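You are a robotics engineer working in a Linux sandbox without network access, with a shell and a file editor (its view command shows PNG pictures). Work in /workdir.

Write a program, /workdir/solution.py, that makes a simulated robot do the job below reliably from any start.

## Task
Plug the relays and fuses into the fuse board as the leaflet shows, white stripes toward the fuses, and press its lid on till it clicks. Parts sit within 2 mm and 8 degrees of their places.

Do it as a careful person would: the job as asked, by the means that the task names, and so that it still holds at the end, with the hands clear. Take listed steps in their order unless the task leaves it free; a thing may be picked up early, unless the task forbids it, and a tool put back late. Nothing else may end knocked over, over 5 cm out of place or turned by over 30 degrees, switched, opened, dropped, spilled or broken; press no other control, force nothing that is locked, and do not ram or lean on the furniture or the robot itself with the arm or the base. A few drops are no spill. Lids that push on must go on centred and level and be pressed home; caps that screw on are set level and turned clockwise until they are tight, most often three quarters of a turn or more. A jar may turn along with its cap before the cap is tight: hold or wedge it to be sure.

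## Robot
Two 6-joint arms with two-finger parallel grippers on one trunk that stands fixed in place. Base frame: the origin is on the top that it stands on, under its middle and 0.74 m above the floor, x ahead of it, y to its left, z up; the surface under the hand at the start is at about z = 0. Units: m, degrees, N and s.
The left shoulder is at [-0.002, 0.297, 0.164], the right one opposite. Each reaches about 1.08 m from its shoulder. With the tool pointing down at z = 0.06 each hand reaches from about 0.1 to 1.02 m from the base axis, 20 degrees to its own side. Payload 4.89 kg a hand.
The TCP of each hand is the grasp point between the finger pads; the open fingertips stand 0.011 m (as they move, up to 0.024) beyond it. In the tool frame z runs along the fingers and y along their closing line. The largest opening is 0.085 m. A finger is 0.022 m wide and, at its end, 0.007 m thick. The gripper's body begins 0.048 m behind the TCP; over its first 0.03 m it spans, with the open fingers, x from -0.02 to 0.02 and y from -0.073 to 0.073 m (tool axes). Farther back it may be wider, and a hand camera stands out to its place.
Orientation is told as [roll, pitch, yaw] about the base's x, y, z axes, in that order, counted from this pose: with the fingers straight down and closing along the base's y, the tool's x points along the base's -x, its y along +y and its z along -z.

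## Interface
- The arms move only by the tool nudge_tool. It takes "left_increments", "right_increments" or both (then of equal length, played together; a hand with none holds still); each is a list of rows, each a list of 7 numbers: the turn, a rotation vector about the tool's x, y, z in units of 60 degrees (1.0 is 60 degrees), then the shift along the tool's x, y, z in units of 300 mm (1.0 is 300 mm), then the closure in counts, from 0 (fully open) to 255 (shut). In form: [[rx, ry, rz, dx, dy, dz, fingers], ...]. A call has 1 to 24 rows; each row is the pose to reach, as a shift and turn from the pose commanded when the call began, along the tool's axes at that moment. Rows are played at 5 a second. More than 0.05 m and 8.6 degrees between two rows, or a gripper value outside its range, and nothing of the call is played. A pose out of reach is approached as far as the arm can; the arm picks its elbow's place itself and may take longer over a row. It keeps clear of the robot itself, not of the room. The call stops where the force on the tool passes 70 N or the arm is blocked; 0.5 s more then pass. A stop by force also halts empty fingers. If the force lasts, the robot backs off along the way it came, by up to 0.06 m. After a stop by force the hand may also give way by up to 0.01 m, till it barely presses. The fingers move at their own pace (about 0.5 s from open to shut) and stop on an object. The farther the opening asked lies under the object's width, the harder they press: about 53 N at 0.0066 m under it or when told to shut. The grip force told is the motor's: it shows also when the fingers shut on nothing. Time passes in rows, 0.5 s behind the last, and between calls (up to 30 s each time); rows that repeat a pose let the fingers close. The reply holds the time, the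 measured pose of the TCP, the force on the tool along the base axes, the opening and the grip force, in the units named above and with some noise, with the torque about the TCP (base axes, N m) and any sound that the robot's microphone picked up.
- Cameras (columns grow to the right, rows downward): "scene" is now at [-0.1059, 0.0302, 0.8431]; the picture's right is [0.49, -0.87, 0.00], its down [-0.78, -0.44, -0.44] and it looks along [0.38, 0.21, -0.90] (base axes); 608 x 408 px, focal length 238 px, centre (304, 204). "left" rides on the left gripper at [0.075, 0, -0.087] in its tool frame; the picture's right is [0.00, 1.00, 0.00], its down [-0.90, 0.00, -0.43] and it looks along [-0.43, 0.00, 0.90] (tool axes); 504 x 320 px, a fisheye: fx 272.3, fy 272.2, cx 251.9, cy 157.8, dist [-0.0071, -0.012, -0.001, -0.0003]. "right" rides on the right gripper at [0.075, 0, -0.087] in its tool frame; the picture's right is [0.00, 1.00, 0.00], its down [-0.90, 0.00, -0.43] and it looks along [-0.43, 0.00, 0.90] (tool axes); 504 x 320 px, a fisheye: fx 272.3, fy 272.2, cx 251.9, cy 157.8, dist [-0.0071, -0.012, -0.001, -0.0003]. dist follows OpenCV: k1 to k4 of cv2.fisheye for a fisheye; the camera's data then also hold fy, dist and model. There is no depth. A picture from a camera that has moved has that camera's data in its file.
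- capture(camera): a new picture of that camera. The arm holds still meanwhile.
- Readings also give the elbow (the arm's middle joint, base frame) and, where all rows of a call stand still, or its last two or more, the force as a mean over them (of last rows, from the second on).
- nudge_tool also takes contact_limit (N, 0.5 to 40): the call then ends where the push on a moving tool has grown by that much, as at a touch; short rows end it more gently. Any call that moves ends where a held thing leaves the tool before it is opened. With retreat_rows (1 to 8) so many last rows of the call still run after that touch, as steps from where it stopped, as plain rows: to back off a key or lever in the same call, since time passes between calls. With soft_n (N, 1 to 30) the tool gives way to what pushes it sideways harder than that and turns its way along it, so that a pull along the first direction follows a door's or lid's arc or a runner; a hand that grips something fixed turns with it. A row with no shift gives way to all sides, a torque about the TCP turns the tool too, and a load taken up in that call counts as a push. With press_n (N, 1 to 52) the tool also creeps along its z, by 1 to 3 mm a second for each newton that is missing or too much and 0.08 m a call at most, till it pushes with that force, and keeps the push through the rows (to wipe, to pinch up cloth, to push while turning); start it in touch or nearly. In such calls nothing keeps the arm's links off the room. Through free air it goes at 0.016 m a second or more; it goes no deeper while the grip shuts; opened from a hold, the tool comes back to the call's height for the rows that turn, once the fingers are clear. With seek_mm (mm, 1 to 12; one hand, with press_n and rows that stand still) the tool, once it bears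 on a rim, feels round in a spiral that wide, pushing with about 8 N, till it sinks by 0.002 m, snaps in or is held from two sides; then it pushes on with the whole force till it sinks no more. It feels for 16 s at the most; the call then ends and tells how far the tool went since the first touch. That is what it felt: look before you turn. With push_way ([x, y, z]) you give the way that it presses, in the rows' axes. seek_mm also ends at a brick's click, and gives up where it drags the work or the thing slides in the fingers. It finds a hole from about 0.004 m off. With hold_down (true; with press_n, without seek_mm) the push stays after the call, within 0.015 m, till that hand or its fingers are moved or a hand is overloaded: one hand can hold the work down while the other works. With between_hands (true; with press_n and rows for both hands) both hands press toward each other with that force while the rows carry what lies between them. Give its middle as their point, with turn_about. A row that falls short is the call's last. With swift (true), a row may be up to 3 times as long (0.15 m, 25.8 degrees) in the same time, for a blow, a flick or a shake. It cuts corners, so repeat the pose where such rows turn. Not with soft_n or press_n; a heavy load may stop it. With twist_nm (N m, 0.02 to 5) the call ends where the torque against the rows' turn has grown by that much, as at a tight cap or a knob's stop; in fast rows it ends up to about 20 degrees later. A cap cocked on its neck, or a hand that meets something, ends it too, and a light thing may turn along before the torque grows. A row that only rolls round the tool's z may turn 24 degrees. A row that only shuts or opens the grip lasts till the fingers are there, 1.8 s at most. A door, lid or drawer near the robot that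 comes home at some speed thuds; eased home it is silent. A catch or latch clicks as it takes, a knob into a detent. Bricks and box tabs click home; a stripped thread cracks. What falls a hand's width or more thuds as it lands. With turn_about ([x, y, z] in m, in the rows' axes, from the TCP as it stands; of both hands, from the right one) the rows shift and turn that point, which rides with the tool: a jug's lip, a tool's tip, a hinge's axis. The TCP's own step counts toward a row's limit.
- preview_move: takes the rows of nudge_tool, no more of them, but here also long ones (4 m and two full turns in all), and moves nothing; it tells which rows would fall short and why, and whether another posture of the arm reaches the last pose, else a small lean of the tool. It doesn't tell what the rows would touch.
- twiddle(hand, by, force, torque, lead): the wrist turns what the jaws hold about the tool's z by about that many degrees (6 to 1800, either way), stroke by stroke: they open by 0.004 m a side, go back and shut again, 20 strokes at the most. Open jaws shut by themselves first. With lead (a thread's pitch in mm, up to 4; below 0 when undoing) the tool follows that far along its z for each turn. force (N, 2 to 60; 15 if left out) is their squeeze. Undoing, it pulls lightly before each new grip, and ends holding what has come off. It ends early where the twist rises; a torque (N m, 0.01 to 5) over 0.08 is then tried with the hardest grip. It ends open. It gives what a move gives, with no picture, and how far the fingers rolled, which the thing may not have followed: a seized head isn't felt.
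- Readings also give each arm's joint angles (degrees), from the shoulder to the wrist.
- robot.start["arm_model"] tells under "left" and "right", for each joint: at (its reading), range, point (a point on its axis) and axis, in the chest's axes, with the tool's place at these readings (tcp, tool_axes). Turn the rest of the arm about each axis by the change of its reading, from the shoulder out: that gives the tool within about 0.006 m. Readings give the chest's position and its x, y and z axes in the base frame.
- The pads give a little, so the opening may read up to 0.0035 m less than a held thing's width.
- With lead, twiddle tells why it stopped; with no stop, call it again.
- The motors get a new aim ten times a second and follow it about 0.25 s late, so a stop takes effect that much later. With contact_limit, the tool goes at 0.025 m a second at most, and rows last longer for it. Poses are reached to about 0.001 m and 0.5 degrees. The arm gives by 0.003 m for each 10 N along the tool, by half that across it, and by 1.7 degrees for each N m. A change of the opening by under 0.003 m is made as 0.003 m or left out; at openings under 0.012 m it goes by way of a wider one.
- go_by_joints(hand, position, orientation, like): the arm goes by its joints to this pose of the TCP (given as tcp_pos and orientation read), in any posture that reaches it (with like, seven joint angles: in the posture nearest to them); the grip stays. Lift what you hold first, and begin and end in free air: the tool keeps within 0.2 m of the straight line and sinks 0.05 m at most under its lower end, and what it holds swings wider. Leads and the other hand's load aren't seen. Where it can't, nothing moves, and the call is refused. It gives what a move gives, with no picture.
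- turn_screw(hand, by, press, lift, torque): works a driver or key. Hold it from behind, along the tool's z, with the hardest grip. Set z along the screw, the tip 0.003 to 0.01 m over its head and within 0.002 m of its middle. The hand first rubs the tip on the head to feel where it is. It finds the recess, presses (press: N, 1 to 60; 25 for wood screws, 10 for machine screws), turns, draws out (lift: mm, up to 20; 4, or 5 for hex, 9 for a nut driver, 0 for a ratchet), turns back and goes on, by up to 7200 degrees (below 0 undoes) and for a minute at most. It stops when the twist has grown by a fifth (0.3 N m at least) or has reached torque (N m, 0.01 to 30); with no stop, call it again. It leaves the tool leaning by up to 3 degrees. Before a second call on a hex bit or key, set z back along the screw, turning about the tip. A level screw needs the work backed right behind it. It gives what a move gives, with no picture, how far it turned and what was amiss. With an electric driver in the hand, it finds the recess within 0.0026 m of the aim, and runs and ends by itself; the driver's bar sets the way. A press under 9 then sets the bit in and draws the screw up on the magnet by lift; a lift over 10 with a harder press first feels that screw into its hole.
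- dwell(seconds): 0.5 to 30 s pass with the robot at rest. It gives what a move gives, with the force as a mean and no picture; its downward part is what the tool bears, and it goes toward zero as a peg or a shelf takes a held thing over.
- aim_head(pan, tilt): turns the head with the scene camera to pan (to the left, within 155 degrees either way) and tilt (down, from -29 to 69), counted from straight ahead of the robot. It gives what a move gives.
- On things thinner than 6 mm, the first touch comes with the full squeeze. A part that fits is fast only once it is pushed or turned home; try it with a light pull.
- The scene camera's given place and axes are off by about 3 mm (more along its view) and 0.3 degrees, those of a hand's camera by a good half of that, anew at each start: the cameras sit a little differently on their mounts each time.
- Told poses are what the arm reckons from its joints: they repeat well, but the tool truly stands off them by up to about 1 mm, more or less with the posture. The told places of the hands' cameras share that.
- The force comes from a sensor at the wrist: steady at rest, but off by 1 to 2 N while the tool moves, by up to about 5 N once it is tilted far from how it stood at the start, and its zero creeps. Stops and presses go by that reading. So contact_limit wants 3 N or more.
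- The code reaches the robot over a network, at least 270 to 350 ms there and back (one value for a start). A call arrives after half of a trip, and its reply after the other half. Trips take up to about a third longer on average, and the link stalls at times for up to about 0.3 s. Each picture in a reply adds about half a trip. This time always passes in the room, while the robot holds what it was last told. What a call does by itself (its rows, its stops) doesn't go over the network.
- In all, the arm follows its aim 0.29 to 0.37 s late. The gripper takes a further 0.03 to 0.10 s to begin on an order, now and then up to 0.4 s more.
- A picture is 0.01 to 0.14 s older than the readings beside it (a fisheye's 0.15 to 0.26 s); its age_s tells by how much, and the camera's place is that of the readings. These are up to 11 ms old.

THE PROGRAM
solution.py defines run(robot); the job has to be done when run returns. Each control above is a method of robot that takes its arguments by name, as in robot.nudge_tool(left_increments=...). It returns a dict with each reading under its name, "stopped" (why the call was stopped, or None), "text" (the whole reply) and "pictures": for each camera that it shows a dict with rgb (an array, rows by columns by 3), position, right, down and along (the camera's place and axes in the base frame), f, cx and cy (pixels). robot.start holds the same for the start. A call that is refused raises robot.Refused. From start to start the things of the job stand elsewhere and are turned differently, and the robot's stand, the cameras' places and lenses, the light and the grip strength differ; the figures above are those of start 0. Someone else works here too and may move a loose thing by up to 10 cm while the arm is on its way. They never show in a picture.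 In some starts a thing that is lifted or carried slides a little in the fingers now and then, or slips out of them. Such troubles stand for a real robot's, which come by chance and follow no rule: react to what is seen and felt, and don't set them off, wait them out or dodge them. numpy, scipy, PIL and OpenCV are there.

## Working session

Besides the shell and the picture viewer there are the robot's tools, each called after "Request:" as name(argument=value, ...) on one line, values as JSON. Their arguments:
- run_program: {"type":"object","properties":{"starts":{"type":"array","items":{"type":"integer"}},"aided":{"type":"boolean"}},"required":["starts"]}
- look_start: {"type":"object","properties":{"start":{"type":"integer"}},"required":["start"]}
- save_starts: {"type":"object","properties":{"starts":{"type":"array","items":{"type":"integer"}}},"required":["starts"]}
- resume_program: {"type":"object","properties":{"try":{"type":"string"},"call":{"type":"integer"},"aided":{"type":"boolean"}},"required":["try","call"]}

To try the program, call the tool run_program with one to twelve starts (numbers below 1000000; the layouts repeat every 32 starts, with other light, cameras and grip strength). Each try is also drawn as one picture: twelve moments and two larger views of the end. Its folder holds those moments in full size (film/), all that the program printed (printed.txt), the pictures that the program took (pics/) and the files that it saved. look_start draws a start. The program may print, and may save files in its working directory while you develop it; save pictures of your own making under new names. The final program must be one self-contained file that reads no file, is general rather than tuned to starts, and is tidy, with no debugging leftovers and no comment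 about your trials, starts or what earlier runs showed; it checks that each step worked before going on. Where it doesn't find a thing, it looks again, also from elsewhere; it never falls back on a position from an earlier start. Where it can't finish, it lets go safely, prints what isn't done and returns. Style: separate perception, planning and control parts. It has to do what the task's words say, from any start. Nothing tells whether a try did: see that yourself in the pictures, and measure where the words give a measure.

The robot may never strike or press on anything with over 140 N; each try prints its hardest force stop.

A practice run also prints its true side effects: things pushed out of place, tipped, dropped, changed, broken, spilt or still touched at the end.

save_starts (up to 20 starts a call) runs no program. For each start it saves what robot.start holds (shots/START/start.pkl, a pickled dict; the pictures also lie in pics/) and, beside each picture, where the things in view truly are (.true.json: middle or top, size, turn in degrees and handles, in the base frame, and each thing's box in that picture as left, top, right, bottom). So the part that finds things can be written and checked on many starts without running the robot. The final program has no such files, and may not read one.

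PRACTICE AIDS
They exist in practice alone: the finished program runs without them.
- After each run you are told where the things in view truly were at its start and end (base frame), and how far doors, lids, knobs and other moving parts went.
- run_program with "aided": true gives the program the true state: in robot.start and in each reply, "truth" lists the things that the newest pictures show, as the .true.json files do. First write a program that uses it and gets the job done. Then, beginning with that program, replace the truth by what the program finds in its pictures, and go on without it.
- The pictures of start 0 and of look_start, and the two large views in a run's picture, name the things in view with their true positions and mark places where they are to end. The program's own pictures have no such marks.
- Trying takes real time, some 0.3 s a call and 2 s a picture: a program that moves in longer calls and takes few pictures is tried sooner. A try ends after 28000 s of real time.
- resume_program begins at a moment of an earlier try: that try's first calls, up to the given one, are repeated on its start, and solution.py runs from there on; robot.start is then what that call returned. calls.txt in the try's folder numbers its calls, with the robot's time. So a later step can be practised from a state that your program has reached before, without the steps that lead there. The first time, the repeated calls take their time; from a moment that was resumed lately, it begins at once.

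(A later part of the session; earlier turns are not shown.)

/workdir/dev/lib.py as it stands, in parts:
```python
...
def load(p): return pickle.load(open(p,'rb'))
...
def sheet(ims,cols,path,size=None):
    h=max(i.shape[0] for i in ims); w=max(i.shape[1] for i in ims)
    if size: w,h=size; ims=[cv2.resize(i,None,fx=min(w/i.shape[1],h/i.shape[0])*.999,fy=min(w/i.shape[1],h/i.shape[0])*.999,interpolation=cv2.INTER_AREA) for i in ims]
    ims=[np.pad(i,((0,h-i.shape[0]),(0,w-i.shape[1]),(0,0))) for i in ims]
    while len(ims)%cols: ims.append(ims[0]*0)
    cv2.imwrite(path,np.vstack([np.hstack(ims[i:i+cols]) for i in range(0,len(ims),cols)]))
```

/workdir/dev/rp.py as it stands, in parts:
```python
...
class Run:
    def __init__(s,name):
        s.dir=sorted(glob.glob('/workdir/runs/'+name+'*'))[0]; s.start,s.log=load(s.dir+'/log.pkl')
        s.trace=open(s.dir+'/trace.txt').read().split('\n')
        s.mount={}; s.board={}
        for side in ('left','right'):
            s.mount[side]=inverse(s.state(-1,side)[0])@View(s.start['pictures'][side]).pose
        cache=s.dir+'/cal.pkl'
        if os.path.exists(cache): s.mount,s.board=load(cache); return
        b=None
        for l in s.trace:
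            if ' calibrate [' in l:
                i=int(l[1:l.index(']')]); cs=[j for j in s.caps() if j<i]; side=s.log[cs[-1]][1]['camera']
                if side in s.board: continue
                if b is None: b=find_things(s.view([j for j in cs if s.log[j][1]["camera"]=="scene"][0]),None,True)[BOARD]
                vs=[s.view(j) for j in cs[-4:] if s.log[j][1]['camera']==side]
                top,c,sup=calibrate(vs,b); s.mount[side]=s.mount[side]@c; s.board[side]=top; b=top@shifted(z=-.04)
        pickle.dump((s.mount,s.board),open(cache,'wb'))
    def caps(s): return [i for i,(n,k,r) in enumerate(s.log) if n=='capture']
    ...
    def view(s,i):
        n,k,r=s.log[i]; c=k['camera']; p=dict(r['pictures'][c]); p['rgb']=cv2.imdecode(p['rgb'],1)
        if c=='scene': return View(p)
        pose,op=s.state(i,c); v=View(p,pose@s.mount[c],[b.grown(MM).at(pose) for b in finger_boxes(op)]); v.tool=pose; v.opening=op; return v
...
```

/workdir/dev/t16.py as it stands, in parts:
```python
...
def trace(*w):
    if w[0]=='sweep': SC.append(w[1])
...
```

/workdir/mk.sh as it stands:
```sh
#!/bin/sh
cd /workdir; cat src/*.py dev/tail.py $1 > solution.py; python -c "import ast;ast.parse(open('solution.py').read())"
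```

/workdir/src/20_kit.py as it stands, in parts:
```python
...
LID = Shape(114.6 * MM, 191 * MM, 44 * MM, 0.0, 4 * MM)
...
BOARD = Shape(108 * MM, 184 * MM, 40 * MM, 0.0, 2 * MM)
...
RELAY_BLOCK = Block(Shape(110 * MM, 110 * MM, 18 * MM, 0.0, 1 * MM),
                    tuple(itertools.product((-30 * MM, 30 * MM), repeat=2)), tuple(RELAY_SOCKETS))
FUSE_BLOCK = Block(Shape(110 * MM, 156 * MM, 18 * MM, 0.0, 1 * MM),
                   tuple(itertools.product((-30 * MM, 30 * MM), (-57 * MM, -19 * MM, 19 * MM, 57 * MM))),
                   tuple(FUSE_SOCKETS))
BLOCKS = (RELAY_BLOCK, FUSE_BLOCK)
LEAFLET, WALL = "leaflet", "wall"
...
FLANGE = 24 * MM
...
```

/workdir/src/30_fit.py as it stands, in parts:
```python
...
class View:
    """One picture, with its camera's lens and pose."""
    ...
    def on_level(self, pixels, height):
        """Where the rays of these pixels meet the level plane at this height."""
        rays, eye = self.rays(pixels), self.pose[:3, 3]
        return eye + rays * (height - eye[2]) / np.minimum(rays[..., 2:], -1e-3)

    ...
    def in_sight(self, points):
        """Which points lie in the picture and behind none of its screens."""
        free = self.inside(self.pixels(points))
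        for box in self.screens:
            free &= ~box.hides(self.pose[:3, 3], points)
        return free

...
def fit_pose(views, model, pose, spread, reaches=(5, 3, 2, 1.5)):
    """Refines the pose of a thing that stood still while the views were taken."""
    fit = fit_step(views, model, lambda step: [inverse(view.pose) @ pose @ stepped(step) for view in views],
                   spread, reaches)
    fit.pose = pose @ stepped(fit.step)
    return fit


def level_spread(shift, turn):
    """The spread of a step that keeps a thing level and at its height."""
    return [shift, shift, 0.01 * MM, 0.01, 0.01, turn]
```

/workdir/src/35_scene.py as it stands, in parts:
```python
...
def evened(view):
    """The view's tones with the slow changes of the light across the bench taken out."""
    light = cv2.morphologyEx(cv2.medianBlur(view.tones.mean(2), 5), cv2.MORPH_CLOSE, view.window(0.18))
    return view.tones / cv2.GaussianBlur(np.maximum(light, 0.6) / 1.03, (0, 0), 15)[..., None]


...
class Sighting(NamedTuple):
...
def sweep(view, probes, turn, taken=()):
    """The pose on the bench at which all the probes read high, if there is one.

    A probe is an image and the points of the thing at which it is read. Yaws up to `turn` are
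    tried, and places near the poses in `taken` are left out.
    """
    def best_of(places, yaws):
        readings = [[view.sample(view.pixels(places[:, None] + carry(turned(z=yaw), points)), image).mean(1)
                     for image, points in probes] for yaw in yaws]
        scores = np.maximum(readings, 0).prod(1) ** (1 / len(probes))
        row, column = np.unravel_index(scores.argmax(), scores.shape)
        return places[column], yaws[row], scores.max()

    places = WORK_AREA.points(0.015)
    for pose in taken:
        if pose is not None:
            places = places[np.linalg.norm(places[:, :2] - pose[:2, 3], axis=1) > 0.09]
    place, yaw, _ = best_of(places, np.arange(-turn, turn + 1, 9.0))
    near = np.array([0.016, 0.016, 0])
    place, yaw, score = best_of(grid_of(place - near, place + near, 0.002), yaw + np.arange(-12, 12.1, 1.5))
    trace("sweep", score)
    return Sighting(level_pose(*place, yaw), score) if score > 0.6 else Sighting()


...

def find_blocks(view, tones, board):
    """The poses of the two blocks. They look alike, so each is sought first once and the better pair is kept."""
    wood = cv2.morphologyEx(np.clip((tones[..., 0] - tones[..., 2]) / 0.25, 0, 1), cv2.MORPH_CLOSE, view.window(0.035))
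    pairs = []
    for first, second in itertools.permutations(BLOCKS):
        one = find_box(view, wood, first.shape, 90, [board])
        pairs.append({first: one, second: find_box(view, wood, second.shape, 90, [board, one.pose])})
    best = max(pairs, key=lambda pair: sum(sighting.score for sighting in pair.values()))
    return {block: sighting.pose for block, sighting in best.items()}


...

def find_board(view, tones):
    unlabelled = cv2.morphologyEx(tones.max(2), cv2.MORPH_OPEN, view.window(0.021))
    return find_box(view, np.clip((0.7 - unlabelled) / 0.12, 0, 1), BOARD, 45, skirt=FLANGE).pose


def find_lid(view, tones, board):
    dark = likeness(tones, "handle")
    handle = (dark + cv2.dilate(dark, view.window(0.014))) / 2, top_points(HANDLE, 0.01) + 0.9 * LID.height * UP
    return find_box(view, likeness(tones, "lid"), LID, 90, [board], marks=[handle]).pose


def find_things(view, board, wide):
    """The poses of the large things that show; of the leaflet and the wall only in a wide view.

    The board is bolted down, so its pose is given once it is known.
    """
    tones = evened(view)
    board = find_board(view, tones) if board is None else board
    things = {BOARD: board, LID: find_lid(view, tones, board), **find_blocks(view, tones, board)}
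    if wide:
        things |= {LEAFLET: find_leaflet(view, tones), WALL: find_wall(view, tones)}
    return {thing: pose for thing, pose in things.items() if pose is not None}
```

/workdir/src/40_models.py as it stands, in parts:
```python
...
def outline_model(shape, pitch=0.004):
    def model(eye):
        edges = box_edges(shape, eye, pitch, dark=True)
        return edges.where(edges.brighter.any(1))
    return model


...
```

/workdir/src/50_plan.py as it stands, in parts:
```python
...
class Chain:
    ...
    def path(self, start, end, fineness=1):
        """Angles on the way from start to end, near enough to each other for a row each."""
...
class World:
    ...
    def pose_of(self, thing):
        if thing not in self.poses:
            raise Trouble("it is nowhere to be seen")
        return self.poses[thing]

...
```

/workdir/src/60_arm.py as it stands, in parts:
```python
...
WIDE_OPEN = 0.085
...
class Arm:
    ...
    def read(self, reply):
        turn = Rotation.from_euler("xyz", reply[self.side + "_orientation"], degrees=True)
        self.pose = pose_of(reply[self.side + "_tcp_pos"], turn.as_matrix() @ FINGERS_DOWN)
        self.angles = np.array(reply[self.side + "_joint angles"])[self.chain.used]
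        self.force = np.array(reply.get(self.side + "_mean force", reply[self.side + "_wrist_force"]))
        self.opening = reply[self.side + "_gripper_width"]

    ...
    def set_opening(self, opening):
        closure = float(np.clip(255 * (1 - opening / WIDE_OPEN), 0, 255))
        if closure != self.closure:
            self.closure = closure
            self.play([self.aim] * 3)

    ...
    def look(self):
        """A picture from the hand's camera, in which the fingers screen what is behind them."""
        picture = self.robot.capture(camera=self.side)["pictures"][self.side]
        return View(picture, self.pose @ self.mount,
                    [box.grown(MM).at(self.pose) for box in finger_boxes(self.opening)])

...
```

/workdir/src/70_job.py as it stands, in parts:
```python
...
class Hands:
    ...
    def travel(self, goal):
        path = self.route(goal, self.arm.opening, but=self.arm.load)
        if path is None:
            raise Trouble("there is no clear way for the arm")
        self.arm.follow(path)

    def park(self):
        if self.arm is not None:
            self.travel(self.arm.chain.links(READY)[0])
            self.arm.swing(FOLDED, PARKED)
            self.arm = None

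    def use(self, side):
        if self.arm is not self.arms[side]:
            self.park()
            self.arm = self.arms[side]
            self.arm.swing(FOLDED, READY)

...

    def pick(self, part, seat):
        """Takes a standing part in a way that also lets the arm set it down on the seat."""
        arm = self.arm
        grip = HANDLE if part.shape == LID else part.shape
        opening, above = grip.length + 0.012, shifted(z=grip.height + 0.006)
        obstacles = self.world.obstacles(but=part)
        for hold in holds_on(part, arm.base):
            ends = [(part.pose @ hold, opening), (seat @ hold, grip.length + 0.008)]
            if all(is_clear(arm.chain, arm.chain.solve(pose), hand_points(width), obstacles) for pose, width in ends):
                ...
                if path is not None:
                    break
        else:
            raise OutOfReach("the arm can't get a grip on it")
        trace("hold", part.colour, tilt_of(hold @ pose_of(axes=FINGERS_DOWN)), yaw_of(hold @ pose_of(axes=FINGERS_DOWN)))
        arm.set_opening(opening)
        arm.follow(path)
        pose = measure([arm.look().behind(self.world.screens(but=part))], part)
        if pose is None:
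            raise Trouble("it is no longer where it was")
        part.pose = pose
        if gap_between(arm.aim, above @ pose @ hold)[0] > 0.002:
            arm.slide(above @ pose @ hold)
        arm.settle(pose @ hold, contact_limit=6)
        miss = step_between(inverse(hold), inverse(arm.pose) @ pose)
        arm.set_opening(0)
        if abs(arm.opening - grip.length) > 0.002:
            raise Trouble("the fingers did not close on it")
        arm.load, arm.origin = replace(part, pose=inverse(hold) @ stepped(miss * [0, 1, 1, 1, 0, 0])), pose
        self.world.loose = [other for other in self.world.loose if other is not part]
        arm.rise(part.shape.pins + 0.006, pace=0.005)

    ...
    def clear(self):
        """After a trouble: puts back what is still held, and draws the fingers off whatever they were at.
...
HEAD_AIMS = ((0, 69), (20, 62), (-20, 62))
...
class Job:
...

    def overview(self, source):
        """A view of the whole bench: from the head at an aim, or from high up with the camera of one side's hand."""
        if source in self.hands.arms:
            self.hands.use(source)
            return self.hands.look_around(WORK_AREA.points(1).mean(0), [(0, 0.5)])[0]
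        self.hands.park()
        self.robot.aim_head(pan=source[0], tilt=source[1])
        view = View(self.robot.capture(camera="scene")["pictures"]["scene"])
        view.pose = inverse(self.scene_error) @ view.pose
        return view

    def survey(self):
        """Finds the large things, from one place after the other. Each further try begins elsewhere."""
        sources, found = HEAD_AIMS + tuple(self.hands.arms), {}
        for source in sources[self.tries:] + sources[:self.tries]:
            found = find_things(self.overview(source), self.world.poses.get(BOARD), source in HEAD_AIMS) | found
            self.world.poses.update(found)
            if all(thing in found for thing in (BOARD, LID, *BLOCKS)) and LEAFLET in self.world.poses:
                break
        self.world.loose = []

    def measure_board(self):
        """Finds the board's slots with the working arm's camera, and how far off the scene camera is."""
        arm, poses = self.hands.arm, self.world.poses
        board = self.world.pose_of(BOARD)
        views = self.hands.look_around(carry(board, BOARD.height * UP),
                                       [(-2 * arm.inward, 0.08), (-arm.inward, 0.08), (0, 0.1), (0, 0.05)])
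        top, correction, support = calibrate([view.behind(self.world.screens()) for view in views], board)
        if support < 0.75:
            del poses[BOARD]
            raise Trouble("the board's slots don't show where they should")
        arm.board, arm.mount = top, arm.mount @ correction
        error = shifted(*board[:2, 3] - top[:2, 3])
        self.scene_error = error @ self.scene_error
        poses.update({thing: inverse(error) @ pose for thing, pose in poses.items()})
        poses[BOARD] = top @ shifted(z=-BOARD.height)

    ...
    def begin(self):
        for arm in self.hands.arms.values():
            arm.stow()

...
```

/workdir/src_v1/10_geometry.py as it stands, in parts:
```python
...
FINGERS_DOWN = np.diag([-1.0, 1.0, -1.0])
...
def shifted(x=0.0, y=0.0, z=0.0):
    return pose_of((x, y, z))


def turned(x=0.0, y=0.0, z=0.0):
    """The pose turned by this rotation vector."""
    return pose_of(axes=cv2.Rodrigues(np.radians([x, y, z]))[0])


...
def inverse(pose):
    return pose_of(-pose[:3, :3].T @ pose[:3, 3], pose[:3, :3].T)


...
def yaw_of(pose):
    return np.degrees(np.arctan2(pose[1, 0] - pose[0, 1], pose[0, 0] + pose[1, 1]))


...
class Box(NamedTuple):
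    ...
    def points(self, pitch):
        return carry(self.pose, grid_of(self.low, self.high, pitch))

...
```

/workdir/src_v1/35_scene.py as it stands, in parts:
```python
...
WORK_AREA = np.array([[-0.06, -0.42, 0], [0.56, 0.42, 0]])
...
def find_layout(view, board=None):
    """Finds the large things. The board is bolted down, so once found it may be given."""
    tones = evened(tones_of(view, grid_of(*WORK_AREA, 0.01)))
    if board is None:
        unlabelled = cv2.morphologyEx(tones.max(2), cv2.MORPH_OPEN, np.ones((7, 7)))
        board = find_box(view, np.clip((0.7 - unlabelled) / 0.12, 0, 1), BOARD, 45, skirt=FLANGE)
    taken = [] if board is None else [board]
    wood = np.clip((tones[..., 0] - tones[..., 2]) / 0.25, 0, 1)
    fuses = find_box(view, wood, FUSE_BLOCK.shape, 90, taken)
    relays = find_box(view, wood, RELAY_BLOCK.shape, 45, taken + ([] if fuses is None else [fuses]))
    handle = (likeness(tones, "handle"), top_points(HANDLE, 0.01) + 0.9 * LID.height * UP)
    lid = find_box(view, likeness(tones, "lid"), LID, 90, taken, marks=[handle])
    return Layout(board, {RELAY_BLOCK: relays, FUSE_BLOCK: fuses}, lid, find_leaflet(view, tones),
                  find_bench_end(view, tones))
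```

Request:
run_program(starts=[2,7,10,19], aided=true)

```text
start 2: the program ran to its end; ended at 110 s after 25 calls; force stops 0; side effects: none; picture: runs/020_start2/film.png
truly, at the start (base frame, m): large blue fuse middle [0.012, -0.172, 0.022], turned -100.0 degrees; large yellow fuse middle [0.078, -0.145, 0.022], turned -100.0 degrees; large red fuse middle [0.025, -0.098, 0.022], turned -100.0 degrees; large green fuse middle [0.065, -0.22, 0.022], turned -100.0 degrees; large orange fuse middle [0.019, -0.135, 0.022], turned -100.0 degrees; small blue fuse middle [0.084, -0.107, 0.021], turned -100.0 degrees; black relay middle [0.078, 0.106, 0.026], turned -88.0 degrees; grey relay middle [0.136, 0.168, 0.026], turned -88.0 degrees; green relay middle [0.076, 0.166, 0.026], turned -88.0 degrees; black relay middle [0.138, 0.108, 0.026], turned -88.0 degrees; clear lid middle [0.334, 0.184, 0.032], turned -93.0 degrees; fuse board leaflet middle [0.407, -0.148, 0.133], turned -94.0 degrees
truly, at the end (base frame, m): large blue fuse middle [0.012, -0.172, 0.022], turned -100.0 degrees; large yellow fuse middle [0.078, -0.145, 0.022], turned -100.0 degrees; large red fuse middle [0.025, -0.098, 0.022], turned -100.0 degrees; large green fuse middle [0.065, -0.22, 0.022], turned -100.0 degrees; large orange fuse middle [0.019, -0.135, 0.022], turned -100.0 degrees; black relay middle [0.078, 0.106, 0.026], turned -88.0 degrees; grey relay middle [0.136, 0.168, 0.026], turned -88.0 degrees; green relay middle [0.076, 0.166, 0.026], turned -88.0 degrees; black relay middle [0.138, 0.108, 0.026], turned -88.0 degrees; clear lid middle [0.334, 0.184, 0.032], turned -93.0 degrees
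(0, 69) [([180, -45], 0), ([332, 185], -3), ([108, 138], 3), ([48, -155], -9), ([406, -144], -3), ([0, -582], 0)]
(20, 62) [([179, -46], 0), ([332, 187], -3), ([108, 140], -88), ([48, -153], -9), ([406, -140], -4), ([0, -577], 0)]
(-20, 62) [([181, -50], 0), ([334, 182], -3), ([110, 135], -87), ([50, -158], -10), ([408, -144], -4), ([0, -590], 0)]
left [([182, -43], 0), ([512, -386], -90), ([105, 140], 2), ([44, -156], -9), None, None]
right [([186, -52], 0), ([337, 178], -3), ([110, 133], 2), ([47, -162], -8), None, None]

start 7: the program ran to its end; ended at 108 s after 24 calls; force stops 0; side effects: none; picture: runs/020_start7/film.png
truly, at the start (base frame, m): large blue fuse middle [0.052, -0.191, 0.022], turned -69.0 degrees; large yellow fuse middle [0.094, -0.134, 0.022], turned -69.0 degrees; large red fuse middle [0.025, -0.12, 0.022], turned -69.0 degrees; large green fuse middle [0.121, -0.205, 0.022], turned -69.0 degrees; large orange fuse middle [0.038, -0.155, 0.022], turned -69.0 degrees; black relay middle [0.076, 0.198, 0.026], turned -56.0 degrees; green relay middle [0.042, 0.248, 0.026], turned -56.0 degrees; black relay middle [0.126, 0.232, 0.026], turned -56.0 degrees; clear lid middle [0.257, 0.258, 0.032], turned -95.0 degrees; fuse board leaflet middle [0.494, -0.093, 0.133], turned -90.0 degrees
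truly, at the end (base frame, m): large blue fuse middle [0.052, -0.191, 0.022], turned -69.0 degrees; large yellow fuse middle [0.094, -0.134, 0.022], turned -69.0 degrees; large red fuse middle [0.025, -0.12, 0.022], turned -69.0 degrees; large green fuse middle [0.121, -0.205, 0.022], turned -69.0 degrees; large orange fuse middle [0.038, -0.155, 0.022], turned -69.0 degrees; black relay middle [0.076, 0.198, 0.026], turned -56.0 degrees; grey relay middle [0.092, 0.281, 0.026], turned -56.0 degrees; green relay middle [0.042, 0.248, 0.026], turned -56.0 degrees; black relay middle [0.126, 0.232, 0.026], turned -56.0 degrees; clear lid middle [0.257, 0.258, 0.032], turned -95.0 degrees
(0, 69) [([177, 9], 0), ([259, 264], -6), ([85, 246], -56), ([72, -156], 21), ([496, -90], 0), ([0, -533], 0)]
(20, 62) [([176, 9], 0), ([257, 264], -6), ([83, 246], -56), ([71, -157], 20), ([494, -90], 0), ([0, -533], 0)]
(-20, 62) [([179, 10], 0), ([260, 265], -6), ([86, 247], -56), ([74, -156], 21), ([497, -88], -2), ([0, -545], 0)]
left [([183, 7], 0), ([576, -340], 49), ([46, -90], 23), ([72, -157], 21), None, None]
right [([183, 0], 0), ([258, 255], -5), ([84, 238], 34), ([57, -157], 7), None, None]

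start 10: the program ran to its end; ended at 110 s after 25 calls; force stops 0; side effects: none; picture: runs/020_start10/film.png
truly, at the start (base frame, m): large blue fuse middle [0.198, -0.309, 0.022], turned -95.0 degrees; large yellow fuse middle [0.261, -0.277, 0.022], turned -95.0 degrees; large red fuse middle [0.205, -0.233, 0.022], turned -95.0 degrees; large green fuse middle [0.254, -0.352, 0.022], turned -95.0 degrees; large orange fuse middle [0.201, -0.271, 0.022], turned -95.0 degrees; small yellow fuse middle [0.257, -0.314, 0.021], turned -95.0 degrees; small red fuse middle [0.194, -0.347, 0.021], turned -95.0 degrees; small blue fuse middle [0.264, -0.239, 0.021], turned -95.0 degrees; black relay middle [0.034, 0.135, 0.026], turned -114.0 degrees; grey relay middle [0.113, 0.166, 0.026], turned -114.0 degrees; green relay middle [0.058, 0.19, 0.026], turned -114.0 degrees; black relay middle [0.089, 0.111, 0.026], turned -114.0 degrees; clear lid middle [0.252, 0.271, 0.032], turned -101.0 degrees; fuse board leaflet middle [0.482, 0.018, 0.133], turned -98.0 degrees; fuse block middle [0.229, -0.293, 0.009], turned -95.0 degrees
truly, at the end (base frame, m): large blue fuse middle [0.198, -0.309, 0.022], turned -95.0 degrees; large yellow fuse middle [0.261, -0.277, 0.022], turned -95.0 degrees; large red fuse middle [0.205, -0.233, 0.022], turned -95.0 degrees; large green fuse middle [0.254, -0.352, 0.022], turned -95.0 degrees; large orange fuse middle [0.201, -0.271, 0.022], turned -95.0 degrees; black relay middle [0.034, 0.135, 0.026], turned -114.0 degrees; grey relay middle [0.113, 0.166, 0.026], turned -114.0 degrees; green relay middle [0.058, 0.19, 0.026], turned -114.0 degrees; black relay middle [0.089, 0.111, 0.026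], turned -114.0 degrees; clear lid middle [0.252, 0.271, 0.032], turned -101.0 degrees
(0, 69) [([178, -6], -1), ([252, 269], -12), ([74, 148], 66), ([230, -297], -5), ([484, 11], -7), ([0, -545], 0)]
(20, 62) [([178, -7], 0), ([253, 269], -12), ([74, 148], 66), ([230, -297], -5), ([484, 13], -9), ([0, -546], 0)]
(-20, 62) [([177, -7], 0), ([252, 268], -12), ([74, 147], 66), ([230, -297], -5), ([484, 11], -9), ([0, -544], 0)]
left [([180, 2], 0), ([559, -360], 35), ([68, 149], 71), ([225, -293], -6), None, None]
right [([188, -3], 0), ([257, 270], -11), ([78, 150], 66), ([576, -191], -9), None, None]

start 19: the program ran to its end; ended at 111 s after 25 calls; force stops 0; side effects: none; picture: runs/020_start19/film.png
truly, at the start (base frame, m): large blue fuse middle [0.027, -0.258, 0.022], turned -90.0 degrees; large yellow fuse middle [0.087, -0.219, 0.022], turned -90.0 degrees; large red fuse middle [0.027, -0.182, 0.022], turned -90.0 degrees; large green fuse middle [0.087, -0.295, 0.022], turned -90.0 degrees; large orange fuse middle [0.027, -0.22, 0.022], turned -90.0 degrees; small yellow fuse middle [0.087, -0.257, 0.021], turned -90.0 degrees; small blue fuse middle [0.087, -0.181, 0.021], turned -90.0 degrees; black relay middle [0.049, 0.214, 0.026], turned -73.0 degrees; grey relay middle [0.089, 0.289, 0.026], turned -73.0 degrees; green relay middle [0.031, 0.271, 0.026], turned -73.0 degrees; black relay middle [0.106, 0.231, 0.026], turned -73.0 degrees; clear lid middle [0.222, 0.215, 0.032], turned -94.0 degrees; fuse board leaflet middle [0.427, 0.074, 0.133], turned -90.0 degrees; fuse block middle [0.057, -0.238, 0.009], turned -90.0 degrees
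truly, at the end (base frame, m): large blue fuse middle [0.027, -0.258, 0.022], turned -90.0 degrees; large yellow fuse middle [0.087, -0.219, 0.022], turned -90.0 degrees; large red fuse middle [0.027, -0.182, 0.022], turned -90.0 degrees; large green fuse middle [0.087, -0.295, 0.022], turned -90.0 degrees; large orange fuse middle [0.027, -0.22, 0.022], turned -90.0 degrees; black relay middle [0.049, 0.214, 0.026], turned -73.0 degrees; grey relay middle [0.089, 0.289, 0.026], turned -73.0 degrees; green relay middle [0.031, 0.271, 0.026], turned -73.0 degrees; black relay middle [0.106, 0.231, 0.026], turned -73.0 degrees; clear lid middle [0.222, 0.215, 0.032], turned -94.0 degrees
(0, 69) [([184, 1], 0), ([228, 220], -4), ([74, 256], -73), ([63, -234], 0), ([435, 75], 0), ([0, -533], 0)]
(20, 62) [([36, -428], -33), ([226, 221], -4), ([72, 256], 17), ([62, -235], 1), ([433, 75], 0), ([0, -533], 0)]
(-20, 62) [([184, -2], 0), ([229, 220], -4), ([74, 255], -73), ([64, -236], 1), ([437, 75], 0), ([0, -555], 0)]
left [([181, -11], -3), ([-66, -400], -37), ([58, -210], 1), ([58, -284], 0), None, None]
right [([178, 19], 0), ([223, 215], -3), ([69, 251], -73), None, None, None]
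```

```bash
cd /workdir && cat > dev/t18.py <<'E'
exec(open('/workdir/dev/rp.py').read())
ims=[]
for n in ('020_start2','020_start7','020_start19'):
    r=Run(n)
    for j in r.caps()[-2:]: ims.append(r.view(j).rgb[:,:,::-1].astype(np.uint8)); print(r.view(j).pose[:3,3])
r=Run('020_start19'); ims.append(r.view(r.caps()[1]).rgb[:,:,::-1].astype(np.uint8))
sheet(ims,3,'/workdir/tmp/a.png',(504,340))
E
python dev/t18.py
```

```text
[0.25  0.06  0.588]
[ 0.251 -0.06   0.587]
[0.249 0.06  0.587]
[ 0.249 -0.061  0.587]
[0.25  0.06  0.587]
[ 0.249 -0.059  0.587]
```

View /workdir/tmp/a.png

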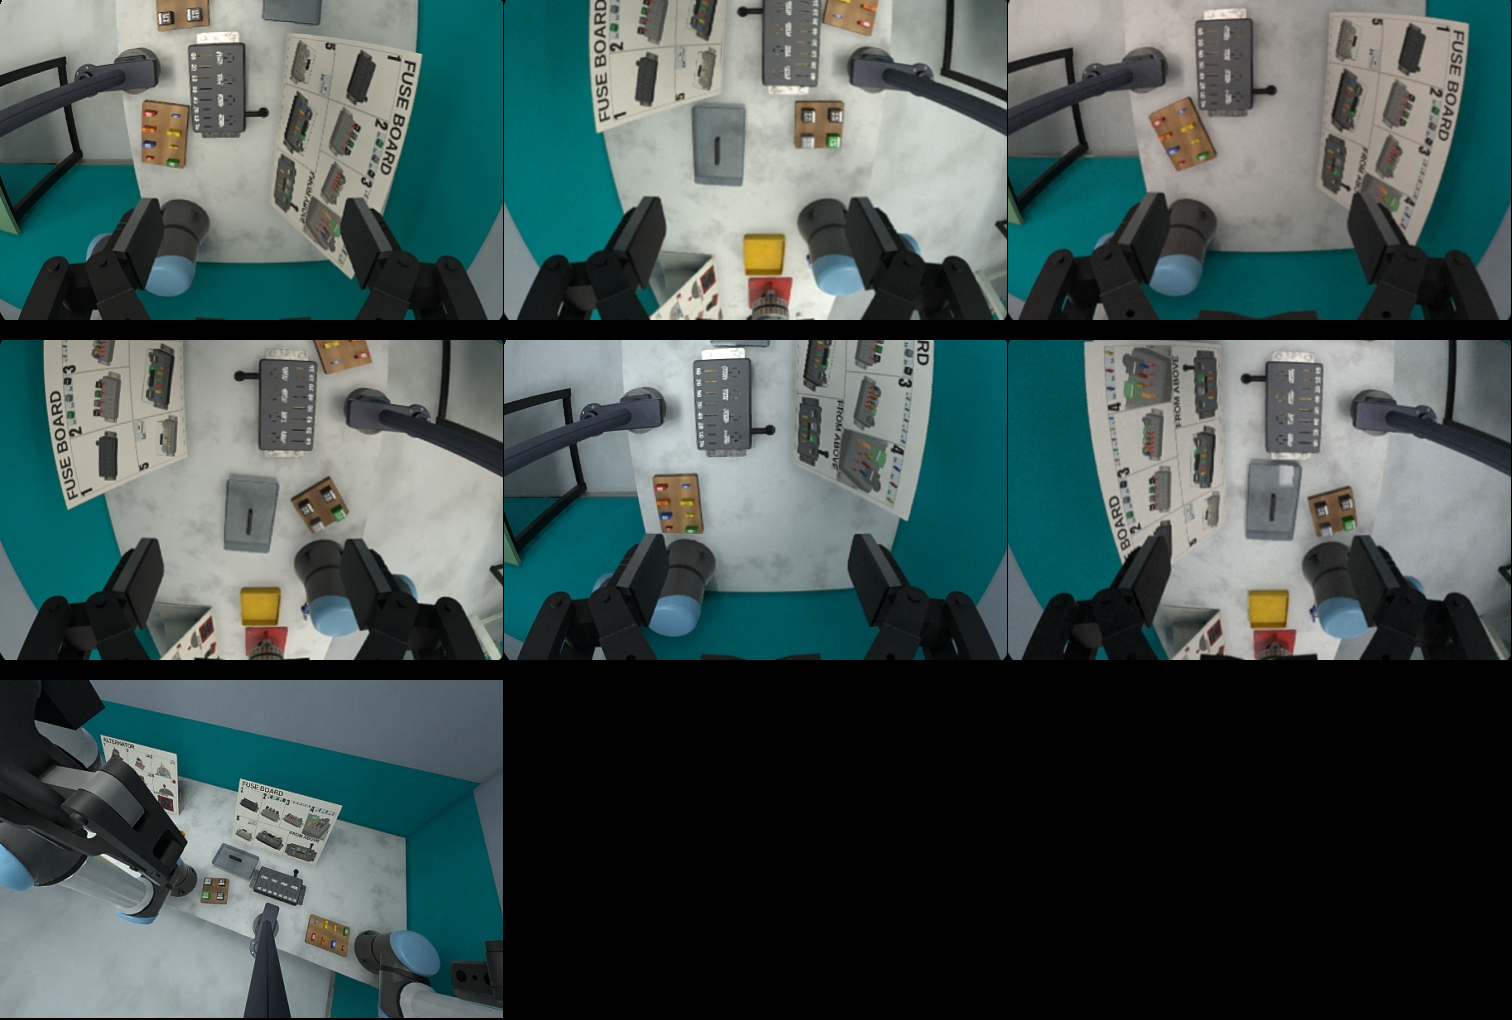

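```bash
cd /workdir && python - <<'E'
p='src/35_scene.py'
s=open(p).read()
s=s.replace('''    places = WORK_AREA.points(0.015)
    for pose in taken:''','''    rows, columns = np.indices(view.rgb.shape[:2])
    shown = view.in_sight(view.on_level(np.dstack([columns, rows]), 0.0))
    probes = [(image * shown, points) for image, points in probes]
    places = WORK_AREA.points(0.015)
    for pose in taken:''')
old=s[s.index('    if pose is not None:\n        pose = fit_pose'):s.index('def find_blocks')]
new='''    if pose is None:
        return Sighting()
    fit = fit_pose([view], outline_model(shape, 0.006), pose, level_spread(0.003, 3), (3, 2, 1.5))
    trace("box", fit.support)
    return Sighting(fit.pose, score) if fit.support > 0.0 else Sighting()


'''
s=s.replace(old,new)
s=s.replace("def find_blocks(view, tones, board):","def find_blocks(view, tones, taken):")
s=s.replace("first.shape, 90, [board])","first.shape, 90, taken)").replace("[board, one.pose])","[*taken, one.pose])")
s=s.replace("def find_board(view, tones):","def find_board(view, tones, taken):").replace("BOARD, 45, skirt=FLANGE)","BOARD, 45, taken, skirt=FLANGE)")
s=s.replace("def find_lid(view, tones, board):","def find_lid(view, tones, taken):").replace("LID, 90, [board], marks","LID, 90, taken, marks")
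s=s.replace('''def find_things(view, board, wide):''','''def find_things(view, bases, board, wide):''')
s=s.replace('''    The board is bolted down, so its pose is given once it is known.''','''    Nothing stands on the arms' bases. The board is bolted down, so its pose is given once it is known.''')
s=s.replace('''    board = find_board(view, tones) if board is None else board
    things = {BOARD: board, LID: find_lid(view, tones, board), **find_blocks(view, tones, board)}''','''    board = find_board(view, tones, bases) if board is None else board
    taken = [*bases, board]
    things = {BOARD: board, LID: find_lid(view, tones, taken), **find_blocks(view, tones, taken)}''')
open(p,'w').write(s)

p='src/70_job.py'
s=open(p).read()
old=s[s.index('    def overview('):s.index('    def measure_board')]
new='''    def overview(self, source):
        """A view of the whole bench: from the head at an aim, or from high up with the camera of one side's hand."""
        if source in self.hands.arms:
            self.hands.use(source)
            return self.hands.look_down()
        self.hands.park()
        self.robot.aim_head(pan=source[0], tilt=source[1])
        view = View(self.robot.capture(camera="scene")["pictures"]["scene"])
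        view.pose = inverse(self.scene_error) @ view.pose
        return view

    def survey(self):
        """Finds the large things, from one place after the other. Each further try begins elsewhere."""
        sources, found, poses = HEAD_AIMS + tuple(self.hands.arms), {}, self.world.poses
        bases = [shifted(*arm.base) for arm in self.hands.arms.values()]
        for source in sources[self.tries:] + sources[:self.tries]:
            found = find_things(self.overview(source), bases, poses.get(BOARD), source in HEAD_AIMS) | found
            poses.update(found)
            if all(thing in found for thing in (BOARD, LID, *BLOCKS)) and LEAFLET in poses:
                break
        self.world.loose = []

'''
s=s.replace(old,new)
s=s.replace('''    def pick(self, part, seat):''','''    def look_down(self):
        """A picture of the whole bench, from high above it."""
        arm = self.arm
        arm.set_opening(WIDE_OPEN)
        self.travel(pose_of((0.34, arm.base[1] / 4, 0.68), FINGERS_DOWN) @ turned(z=90) @ inverse(arm.mount))
        return arm.look()

    def pick(self, part, seat):''')
open(p,'w').write(s)
E
python - <<'E'
exec(open('/workdir/dev/rp.py').read())
r=Run('020_start2'); print(r.mount['left']); print(pose_of((0.34, .1, 0.68), FINGERS_DOWN) @ turned(z=90) @ inverse(r.mount['left']))
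E
```

```text
[[ 0.    -0.903 -0.43   0.075]
 [ 1.     0.     0.     0.001]
 [-0.    -0.43   0.903 -0.088]
 [ 0.     0.     0.     1.   ]]
[[-0.903  0.    -0.43   0.37 ]
 [ 0.     1.    -0.     0.099]
 [ 0.43  -0.    -0.903  0.569]
 [ 0.     0.     0.     1.   ]]
```

```bash
cd /workdir && cat > dev/x2.py <<'E'
def _run(robot):
    job = Job(robot); job.begin()
    bases = [shifted(*arm.base) for arm in job.hands.arms.values()]
    for source in HEAD_AIMS + ("left", "right"):
        f = find_things(job.overview(source), bases, None, source in HEAD_AIMS)
        if source == HEAD_AIMS[0]: job.world.poses.update(f)
        print(source, [(np.round(f[k][:2, 3] * 1e3).astype(int).tolist(), round(yaw_of(f[k]))) if k in f else None for k in (BOARD, LID, *BLOCKS)])
    job.hands.park()
E
./mk.sh dev/x2.py; sed -i 's/,None,True)/,BASES,None,True)/' dev/rp.py dev/t16.py; echo 'BASES=[shifted(0.06,0.42),shifted(0.06,-0.42)]' >> dev/lib.py
```

```text
(no output)
```

Request:
run_program(starts=[2,7,10,19])

```text
start 2: the program ran to its end; ended at 106 s after 25 calls; force stops 0; side effects: none; picture: runs/021_start2/film.png
truly, at the start (base frame, m): large blue fuse middle [0.012, -0.172, 0.022], turned -100.0 degrees; large yellow fuse middle [0.078, -0.145, 0.022], turned -100.0 degrees; large red fuse middle [0.025, -0.098, 0.022], turned -100.0 degrees; large green fuse middle [0.065, -0.22, 0.022], turned -100.0 degrees; large orange fuse middle [0.019, -0.135, 0.022], turned -100.0 degrees; small blue fuse middle [0.084, -0.107, 0.021], turned -100.0 degrees; black relay middle [0.078, 0.106, 0.026], turned -88.0 degrees; grey relay middle [0.136, 0.168, 0.026], turned -88.0 degrees; green relay middle [0.076, 0.166, 0.026], turned -88.0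 degrees; black relay middle [0.138, 0.108, 0.026], turned -88.0 degrees; clear lid middle [0.334, 0.184, 0.032], turned -93.0 degrees; fuse board leaflet middle [0.407, -0.148, 0.133], turned -94.0 degrees
truly, at the end (base frame, m): large blue fuse middle [0.012, -0.172, 0.022], turned -100.0 degrees; large yellow fuse middle [0.078, -0.145, 0.022], turned -100.0 degrees; large red fuse middle [0.025, -0.098, 0.022], turned -100.0 degrees; large green fuse middle [0.065, -0.22, 0.022], turned -100.0 degrees; large orange fuse middle [0.019, -0.135, 0.022], turned -100.0 degrees; black relay middle [0.078, 0.106, 0.026], turned -88.0 degrees; grey relay middle [0.136, 0.168, 0.026], turned -88.0 degrees; green relay middle [0.076, 0.166, 0.026], turned -88.0 degrees; black relay middle [0.138, 0.108, 0.026], turned -88.0 degrees; clear lid middle [0.334, 0.184, 0.032], turned -93.0 degrees
(0, 69) [([180, -45], 0), ([332, 185], -3), ([108, 139], 2), ([48, -155], -9)]
(20, 62) [([179, -44], 0), ([332, 187], -3), ([108, 140], 92), ([48, -153], -9)]
(-20, 62) [([181, -47], 0), ([334, 182], -3), ([110, 135], -87), ([50, -158], -9)]
left [([180, -49], 0), ([330, 182], -3), ([103, 135], 2), ([41, -163], -9)]
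right [([180, -56], 0), ([332, 180], -3), ([105, 135], 2), ([40, -161], -10)]

start 7: the program ran to its end; ended at 106 s after 24 calls; force stops 0; side effects: none; picture: runs/021_start7/film.png
truly, at the start (base frame, m): large blue fuse middle [0.052, -0.191, 0.022], turned -69.0 degrees; large yellow fuse middle [0.094, -0.134, 0.022], turned -69.0 degrees; large red fuse middle [0.025, -0.12, 0.022], turned -69.0 degrees; large green fuse middle [0.121, -0.205, 0.022], turned -69.0 degrees; large orange fuse middle [0.038, -0.155, 0.022], turned -69.0 degrees; black relay middle [0.076, 0.198, 0.026], turned -56.0 degrees; green relay middle [0.042, 0.248, 0.026], turned -56.0 degrees; black relay middle [0.126, 0.232, 0.026], turned -56.0 degrees; clear lid middle [0.257, 0.258, 0.032], turned -95.0 degrees; fuse board leaflet middle [0.494, -0.093, 0.133], turned -90.0 degrees
truly, at the end (base frame, m): large blue fuse middle [0.052, -0.191, 0.022], turned -69.0 degrees; large yellow fuse middle [0.094, -0.134, 0.022], turned -69.0 degrees; large red fuse middle [0.025, -0.12, 0.022], turned -69.0 degrees; large green fuse middle [0.121, -0.205, 0.022], turned -69.0 degrees; large orange fuse middle [0.038, -0.155, 0.022], turned -69.0 degrees; black relay middle [0.076, 0.198, 0.026], turned -56.0 degrees; grey relay middle [0.092, 0.281, 0.026], turned -56.0 degrees; green relay middle [0.042, 0.248, 0.026], turned -56.0 degrees; black relay middle [0.126, 0.232, 0.026], turned -56.0 degrees; clear lid middle [0.257, 0.258, 0.032], turned -95.0 degrees
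(0, 69) [([177, 1], 0), ([259, 264], -6), ([85, 246], -56), ([72, -156], 21)]
(20, 62) [([176, 9], 0), ([257, 264], -5), ([83, 246], -56), ([71, -157], 21)]
(-20, 62) [([179, 10], 0), ([260, 265], -5), ([86, 247], -56), ([74, -156], 21)]
left [([179, 2], 0), ([254, 257], -6), ([81, 238], 34), ([68, -164], 21)]
right [([181, -4], 0), ([256, 257], -5), ([83, 240], 34), ([70, -162], 21)]

start 10: the program ran to its end; ended at 106 s after 25 calls; force stops 0; side effects: none; picture: runs/021_start10/film.png
truly, at the start (base frame, m): large blue fuse middle [0.198, -0.309, 0.022], turned -95.0 degrees; large yellow fuse middle [0.261, -0.277, 0.022], turned -95.0 degrees; large red fuse middle [0.205, -0.233, 0.022], turned -95.0 degrees; large green fuse middle [0.254, -0.352, 0.022], turned -95.0 degrees; large orange fuse middle [0.201, -0.271, 0.022], turned -95.0 degrees; small yellow fuse middle [0.257, -0.314, 0.021], turned -95.0 degrees; small red fuse middle [0.194, -0.347, 0.021], turned -95.0 degrees; small blue fuse middle [0.264, -0.239, 0.021], turned -95.0 degrees; black relay middle [0.034, 0.135, 0.026], turned -114.0 degrees; grey relay middle [0.113, 0.166, 0.026], turned -114.0 degrees; green relay middle [0.058, 0.19, 0.026], turned -114.0 degrees; black relay middle [0.089, 0.111, 0.026], turned -114.0 degrees; clear lid middle [0.252, 0.271, 0.032], turned -101.0 degrees; fuse board leaflet middle [0.482, 0.018, 0.133], turned -98.0 degrees; fuse block middle [0.229, -0.293, 0.009], turned -95.0 degrees
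truly, at the end (base frame, m): large blue fuse middle [0.198, -0.309, 0.022], turned -95.0 degrees; large yellow fuse middle [0.261, -0.277, 0.022], turned -95.0 degrees; large red fuse middle [0.205, -0.233, 0.022], turned -95.0 degrees; large green fuse middle [0.254, -0.352, 0.022], turned -95.0 degrees; large orange fuse middle [0.201, -0.271, 0.022], turned -95.0 degrees; black relay middle [0.034, 0.135, 0.026], turned -114.0 degrees; grey relay middle [0.113, 0.166, 0.026], turned -114.0 degrees; green relay middle [0.058, 0.19, 0.026], turned -114.0 degrees; black relay middle [0.089, 0.111, 0.026], turned -114.0 degrees; clear lid middle [0.252, 0.271, 0.032], turned -101.0 degrees
(0, 69) [([178, -6], -1), ([252, 269], -12), ([74, 148], 66), ([230, -297], -5)]
(20, 62) [([178, -7], 0), ([252, 269], -12), ([74, 148], 66), ([230, -297], -5)]
(-20, 62) [([177, -7], 0), ([252, 268], -11), ([73, 147], 66), ([230, -297], -5)]
left [([184, -6], 0), ([251, 265], -12), ([76, 146], 66), ([230, -297], -6)]
right [([183, -11], 0), ([252, 263], -11), ([74, 143], 66), ([229, -300], -5)]

start 19: the program ran to its end; ended at 108 s after 25 calls; force stops 0; side effects: none; picture: runs/021_start19/film.png
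truly, at the start (base frame, m): large blue fuse middle [0.027, -0.258, 0.022], turned -90.0 degrees; large yellow fuse middle [0.087, -0.219, 0.022], turned -90.0 degrees; large red fuse middle [0.027, -0.182, 0.022], turned -90.0 degrees; large green fuse middle [0.087, -0.295, 0.022], turned -90.0 degrees; large orange fuse middle [0.027, -0.22, 0.022], turned -90.0 degrees; small yellow fuse middle [0.087, -0.257, 0.021], turned -90.0 degrees; small blue fuse middle [0.087, -0.181, 0.021], turned -90.0 degrees; black relay middle [0.049, 0.214, 0.026], turned -73.0 degrees; grey relay middle [0.089, 0.289, 0.026], turned -73.0 degrees; green relay middle [0.031, 0.271, 0.026], turned -73.0 degrees; black relay middle [0.106, 0.231, 0.026], turned -73.0 degrees; clear lid middle [0.222, 0.215, 0.032], turned -94.0 degrees; fuse board leaflet middle [0.427, 0.074, 0.133], turned -90.0 degrees; fuse block middle [0.057, -0.238, 0.009], turned -90.0 degrees
truly, at the end (base frame, m): large blue fuse middle [0.027, -0.258, 0.022], turned -90.0 degrees; large yellow fuse middle [0.087, -0.219, 0.022], turned -90.0 degrees; large red fuse middle [0.027, -0.182, 0.022], turned -90.0 degrees; large green fuse middle [0.087, -0.295, 0.022], turned -90.0 degrees; large orange fuse middle [0.027, -0.22, 0.022], turned -90.0 degrees; black relay middle [0.049, 0.214, 0.026], turned -73.0 degrees; grey relay middle [0.089, 0.289, 0.026], turned -73.0 degrees; green relay middle [0.031, 0.271, 0.026], turned -73.0 degrees; black relay middle [0.106, 0.231, 0.026], turned -73.0 degrees; clear lid middle [0.222, 0.215, 0.032], turned -94.0 degrees
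(0, 69) [([182, 1], 0), ([228, 221], -4), ([74, 256], -73), ([63, -235], 1)]
(20, 62) [([182, 1], 0), ([226, 221], -4), ([72, 256], 17), ([62, -235], 1)]
(-20, 62) [([184, -2], 0), ([229, 220], -4), ([74, 255], -73), ([64, -236], 1)]
left [([179, -2], 0), ([218, 214], -4), ([65, 253], 17), ([53, -237], 1)]
right [([184, 2], 0), ([223, 214], -3), ([70, 251], 17), ([58, -238], 1)]
```

```bash
cd /workdir && cat > dev/t19.py <<'E'
exec(open('/workdir/dev/lib.py').read())
SC=[]
def trace(*w):
    if w[0]=='box': SC.append(w[1])
seen=set(); rows=[]
for d in sorted(glob.glob('/workdir/runs/01[5-9]*'))[::-1]:
    s=d.split('start')[-1]
    if s in seen or not os.path.exists(d+'/log.pkl'): continue
    seen.add(s)
    st,log=load(d+'/log.pkl')
    cs=[r for n,k,r in log if n=='capture' and k['camera']=='scene']
    r=cs[0]
    p=dict(r['pictures']['scene']); p['rgb']=cv2.imdecode(p['rgb'],1); v=View(p); tones=evened(v)
    SC.clear(); f=find_things(v,BASES,None,False); true=SC[:]
    # decoys: what is found when the true place is ruled out
    SC.clear(); b=find_board(v,tones,BASES+[f[BOARD]]); fb=SC[:]
    SC.clear(); l=find_lid(v,tones,BASES+[f[BOARD],f[LID]]); fl=SC[:]
    SC.clear(); k=find_blocks(v,tones,BASES+[f[BOARD],f[RELAY_BLOCK],f[FUSE_BLOCK]]); fk=SC[:]
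    print(s,np.round(true,2),'decoys',np.round(fb,2),np.round(fl,2),np.round(fk,2))
E
python dev/t19.py
```

```text
6 [0.53 0.95 1.   1.   1.   1.  ] decoys [0.41] [] [0.38 0.38]
46 [0.51 0.88 1.   1.   1.   1.  ] decoys [0.43] [0.23] [0.25 0.19 0.29 0.17]
41 [0.49 0.82 1.   1.   1.   1.  ] decoys [0.54] [] [0.24 0.21]
39 [0.47 0.94 1.   1.   1.   1.  ] decoys [0.6] [] [0.2  0.41 0.41 0.2 ]
33 [0.72 0.98 1.   0.99 0.99 1.  ] decoys [0.5] [] [0.38 0.38]
19 [0.5  0.88 1.   1.   1.   1.  ] decoys [0.37] [] [0.49 0.49]
18 [0.63 0.83 1.   1.   1.   1.  ] decoys [0.25] [0.43] [0.43 0.43 0.48]
17 [0.54 0.91 0.99 1.   1.   0.99] decoys [0.47] [] [0.5  0.46]
13 [0.5  0.73 1.   1.   1.   1.  ] decoys [0.62] [0.27] [0.42 0.34 0.41 0.21]
12 [0.47 1.   1.   1.   1.   1.  ] decoys [0.36] [0.33] [0.3  0.41 0.41 0.3 ]
11 [0.69 0.74 1.   0.97 0.97 1.  ] decoys [0.69] [] [0.46 0.37 0.56 0.34]
10 [0.51 0.92 1.   1.   1.   1.  ] decoys [0.57] [] [0.18 0.39 0.24]
2 [0.74 0.76 1.   1.   1.   1.  ] decoys [0.72] [] [0.43 0.43]
15 [0.45 1.   1.   1.   1.   1.  ] decoys [0.57] [] [0.41 0.41]
9 [0.52 0.84 1.   1.   1.   1.  ] decoys [0.53] [] [0.3  0.21 0.37]
8 [0.52 0.82 1.   0.99 0.99 1.  ] decoys [0.42] [] [0.37 0.37]
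7 [0.62 0.96 1.   1.   1.   1.  ] decoys [0.71] [0.28] [0.45 0.43 0.47 0.37]
5 [0.5  0.76 0.99 1.   1.   0.99] decoys [0.4] [] [0.33 0.33]
16 [0.67 0.88 1.   1.   1.   1.  ] decoys [0.35] [] [0.43 0.43 0.46]
14 [0.53 0.95 1.   1.   1.   1.  ] decoys [0.41] [0.25] [0.49 0.49]
4 [0.63 0.86 0.99 1.   1.   0.99] decoys [0.69] [] [0.43 0.41 0.46 0.42]
3 [0.38 0.78 1.   1.   1.   1.  ] decoys [0.31] [0.28] [0.41 0.12 0.5 ]
1 [0.75 0.94 0.96 1.   1.   0.96] decoys [0.42] [] [0.37 0.37]
0 [0.63 1.   1.   1.   1.   1.  ] decoys [0.42] [] [0.41 0.41]
```

```bash
cd /workdir && cat > dev/t19.py <<'E'
exec(open('/workdir/dev/lib.py').read())
SC=[]
def trace(*w):
    if w[0]=='sweep': SC.append(w[1])
seen=set(); rows=[]
for d in sorted(glob.glob('/workdir/runs/01[5-9]*')+glob.glob('/workdir/runs/021*'))[::-1]:
    s=d.split('start')[-1]
    if s in seen or not os.path.exists(d+'/log.pkl'): continue
    seen.add(s)
    st,log=load(d+'/log.pkl')
    cs=[r for n,k,r in log if n=='capture' and k['camera']=='scene']
    for r in cs[:3 if '021' in d else 1]:
        p=dict(r['pictures']['scene']); p['rgb']=cv2.imdecode(p['rgb'],1); v=View(p); tones=evened(v)
        SC.clear(); b=find_board(v,tones,BASES); b2=find_board(v,tones,BASES+[b])
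        print(s,np.round(SC,2),b[:2,3].round(2),b2 if b2 is None else b2[:2,3].round(2))
E
python dev/t19.py | paste - -
```

```text
7 [0.9  0.82] [0.18 0.  ] [0.26 0.26]	7 [0.9  0.84] [0.18 0.01] [0.26 0.27]
7 [0.9  0.82] [0.18 0.01] [0.26 0.26]	2 [0.89 0.76] [ 0.18 -0.04] [0.34 0.19]
2 [0.88 0.75] [ 0.18 -0.04] [0.33 0.19]	2 [0.88 0.77] [ 0.18 -0.05] [0.34 0.19]
19 [0.82 0.73] [0.18 0.  ] [ 0.53 -0.04]	19 [0.82 0.74] [0.18 0.  ] [ 0.52 -0.04]
19 [0.83 0.73] [ 0.18 -0.  ] [ 0.52 -0.03]	10 [0.87 0.79] [ 0.18 -0.01] [0.25 0.27]
10 [0.87 0.8 ] [ 0.18 -0.01] [0.25 0.27]	10 [0.86 0.78] [ 0.18 -0.01] [0.26 0.27]
6 [0.89 0.79] [ 0.19 -0.05] [0.25 0.19]	46 [0.89 0.75] [0.18 0.01] [0.26 0.24]
41 [0.91 0.83] [0.18 0.  ] [0.25 0.27]	39 [0.91 0.83] [0.18 0.01] [0.26 0.27]
33 [0.89 0.73] [0.17 0.  ] [0.21 0.27]	18 [0.88 0.73] [ 0.18 -0.01] [ 0.57 -0.01]
17 [0.91 0.84] [ 0.17 -0.04] [0.25 0.22]	13 [0.91 0.85] [0.17 0.  ] [0.24 0.26]
12 [0.89 0.77] [ 0.18 -0.  ] [0.27 0.28]	11 [0.91 0.77] [0.17 0.  ] [0.24 0.26]
15 [0.87 0.76] [ 0.19 -0.  ] [0.32 0.27]	9 [0.88 0.83] [ 0.18 -0.01] [0.25 0.27]
8 [0.89 0.79] [ 0.18 -0.  ] [0.3  0.25]	5 [0.91 0.75] [0.17 0.  ] [ 0.53 -0.09]
16 [0.91 0.72] [0.18 0.01] [0.57 0.03]	14 [0.91 0.69] [0.18 0.  ] [0.27 0.23]
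4 [0.88 0.75] [ 0.18 -0.  ] [0.29 0.23]	3 [0.83 0.75] [0.18 0.  ] [ 0.57 -0.07]
1 [0.91 0.76] [0.18 0.  ] [0.21 0.26]	0 [0.86 0.7 ] [ 0.18 -0.  ] [ 0.45 -0.14]
```

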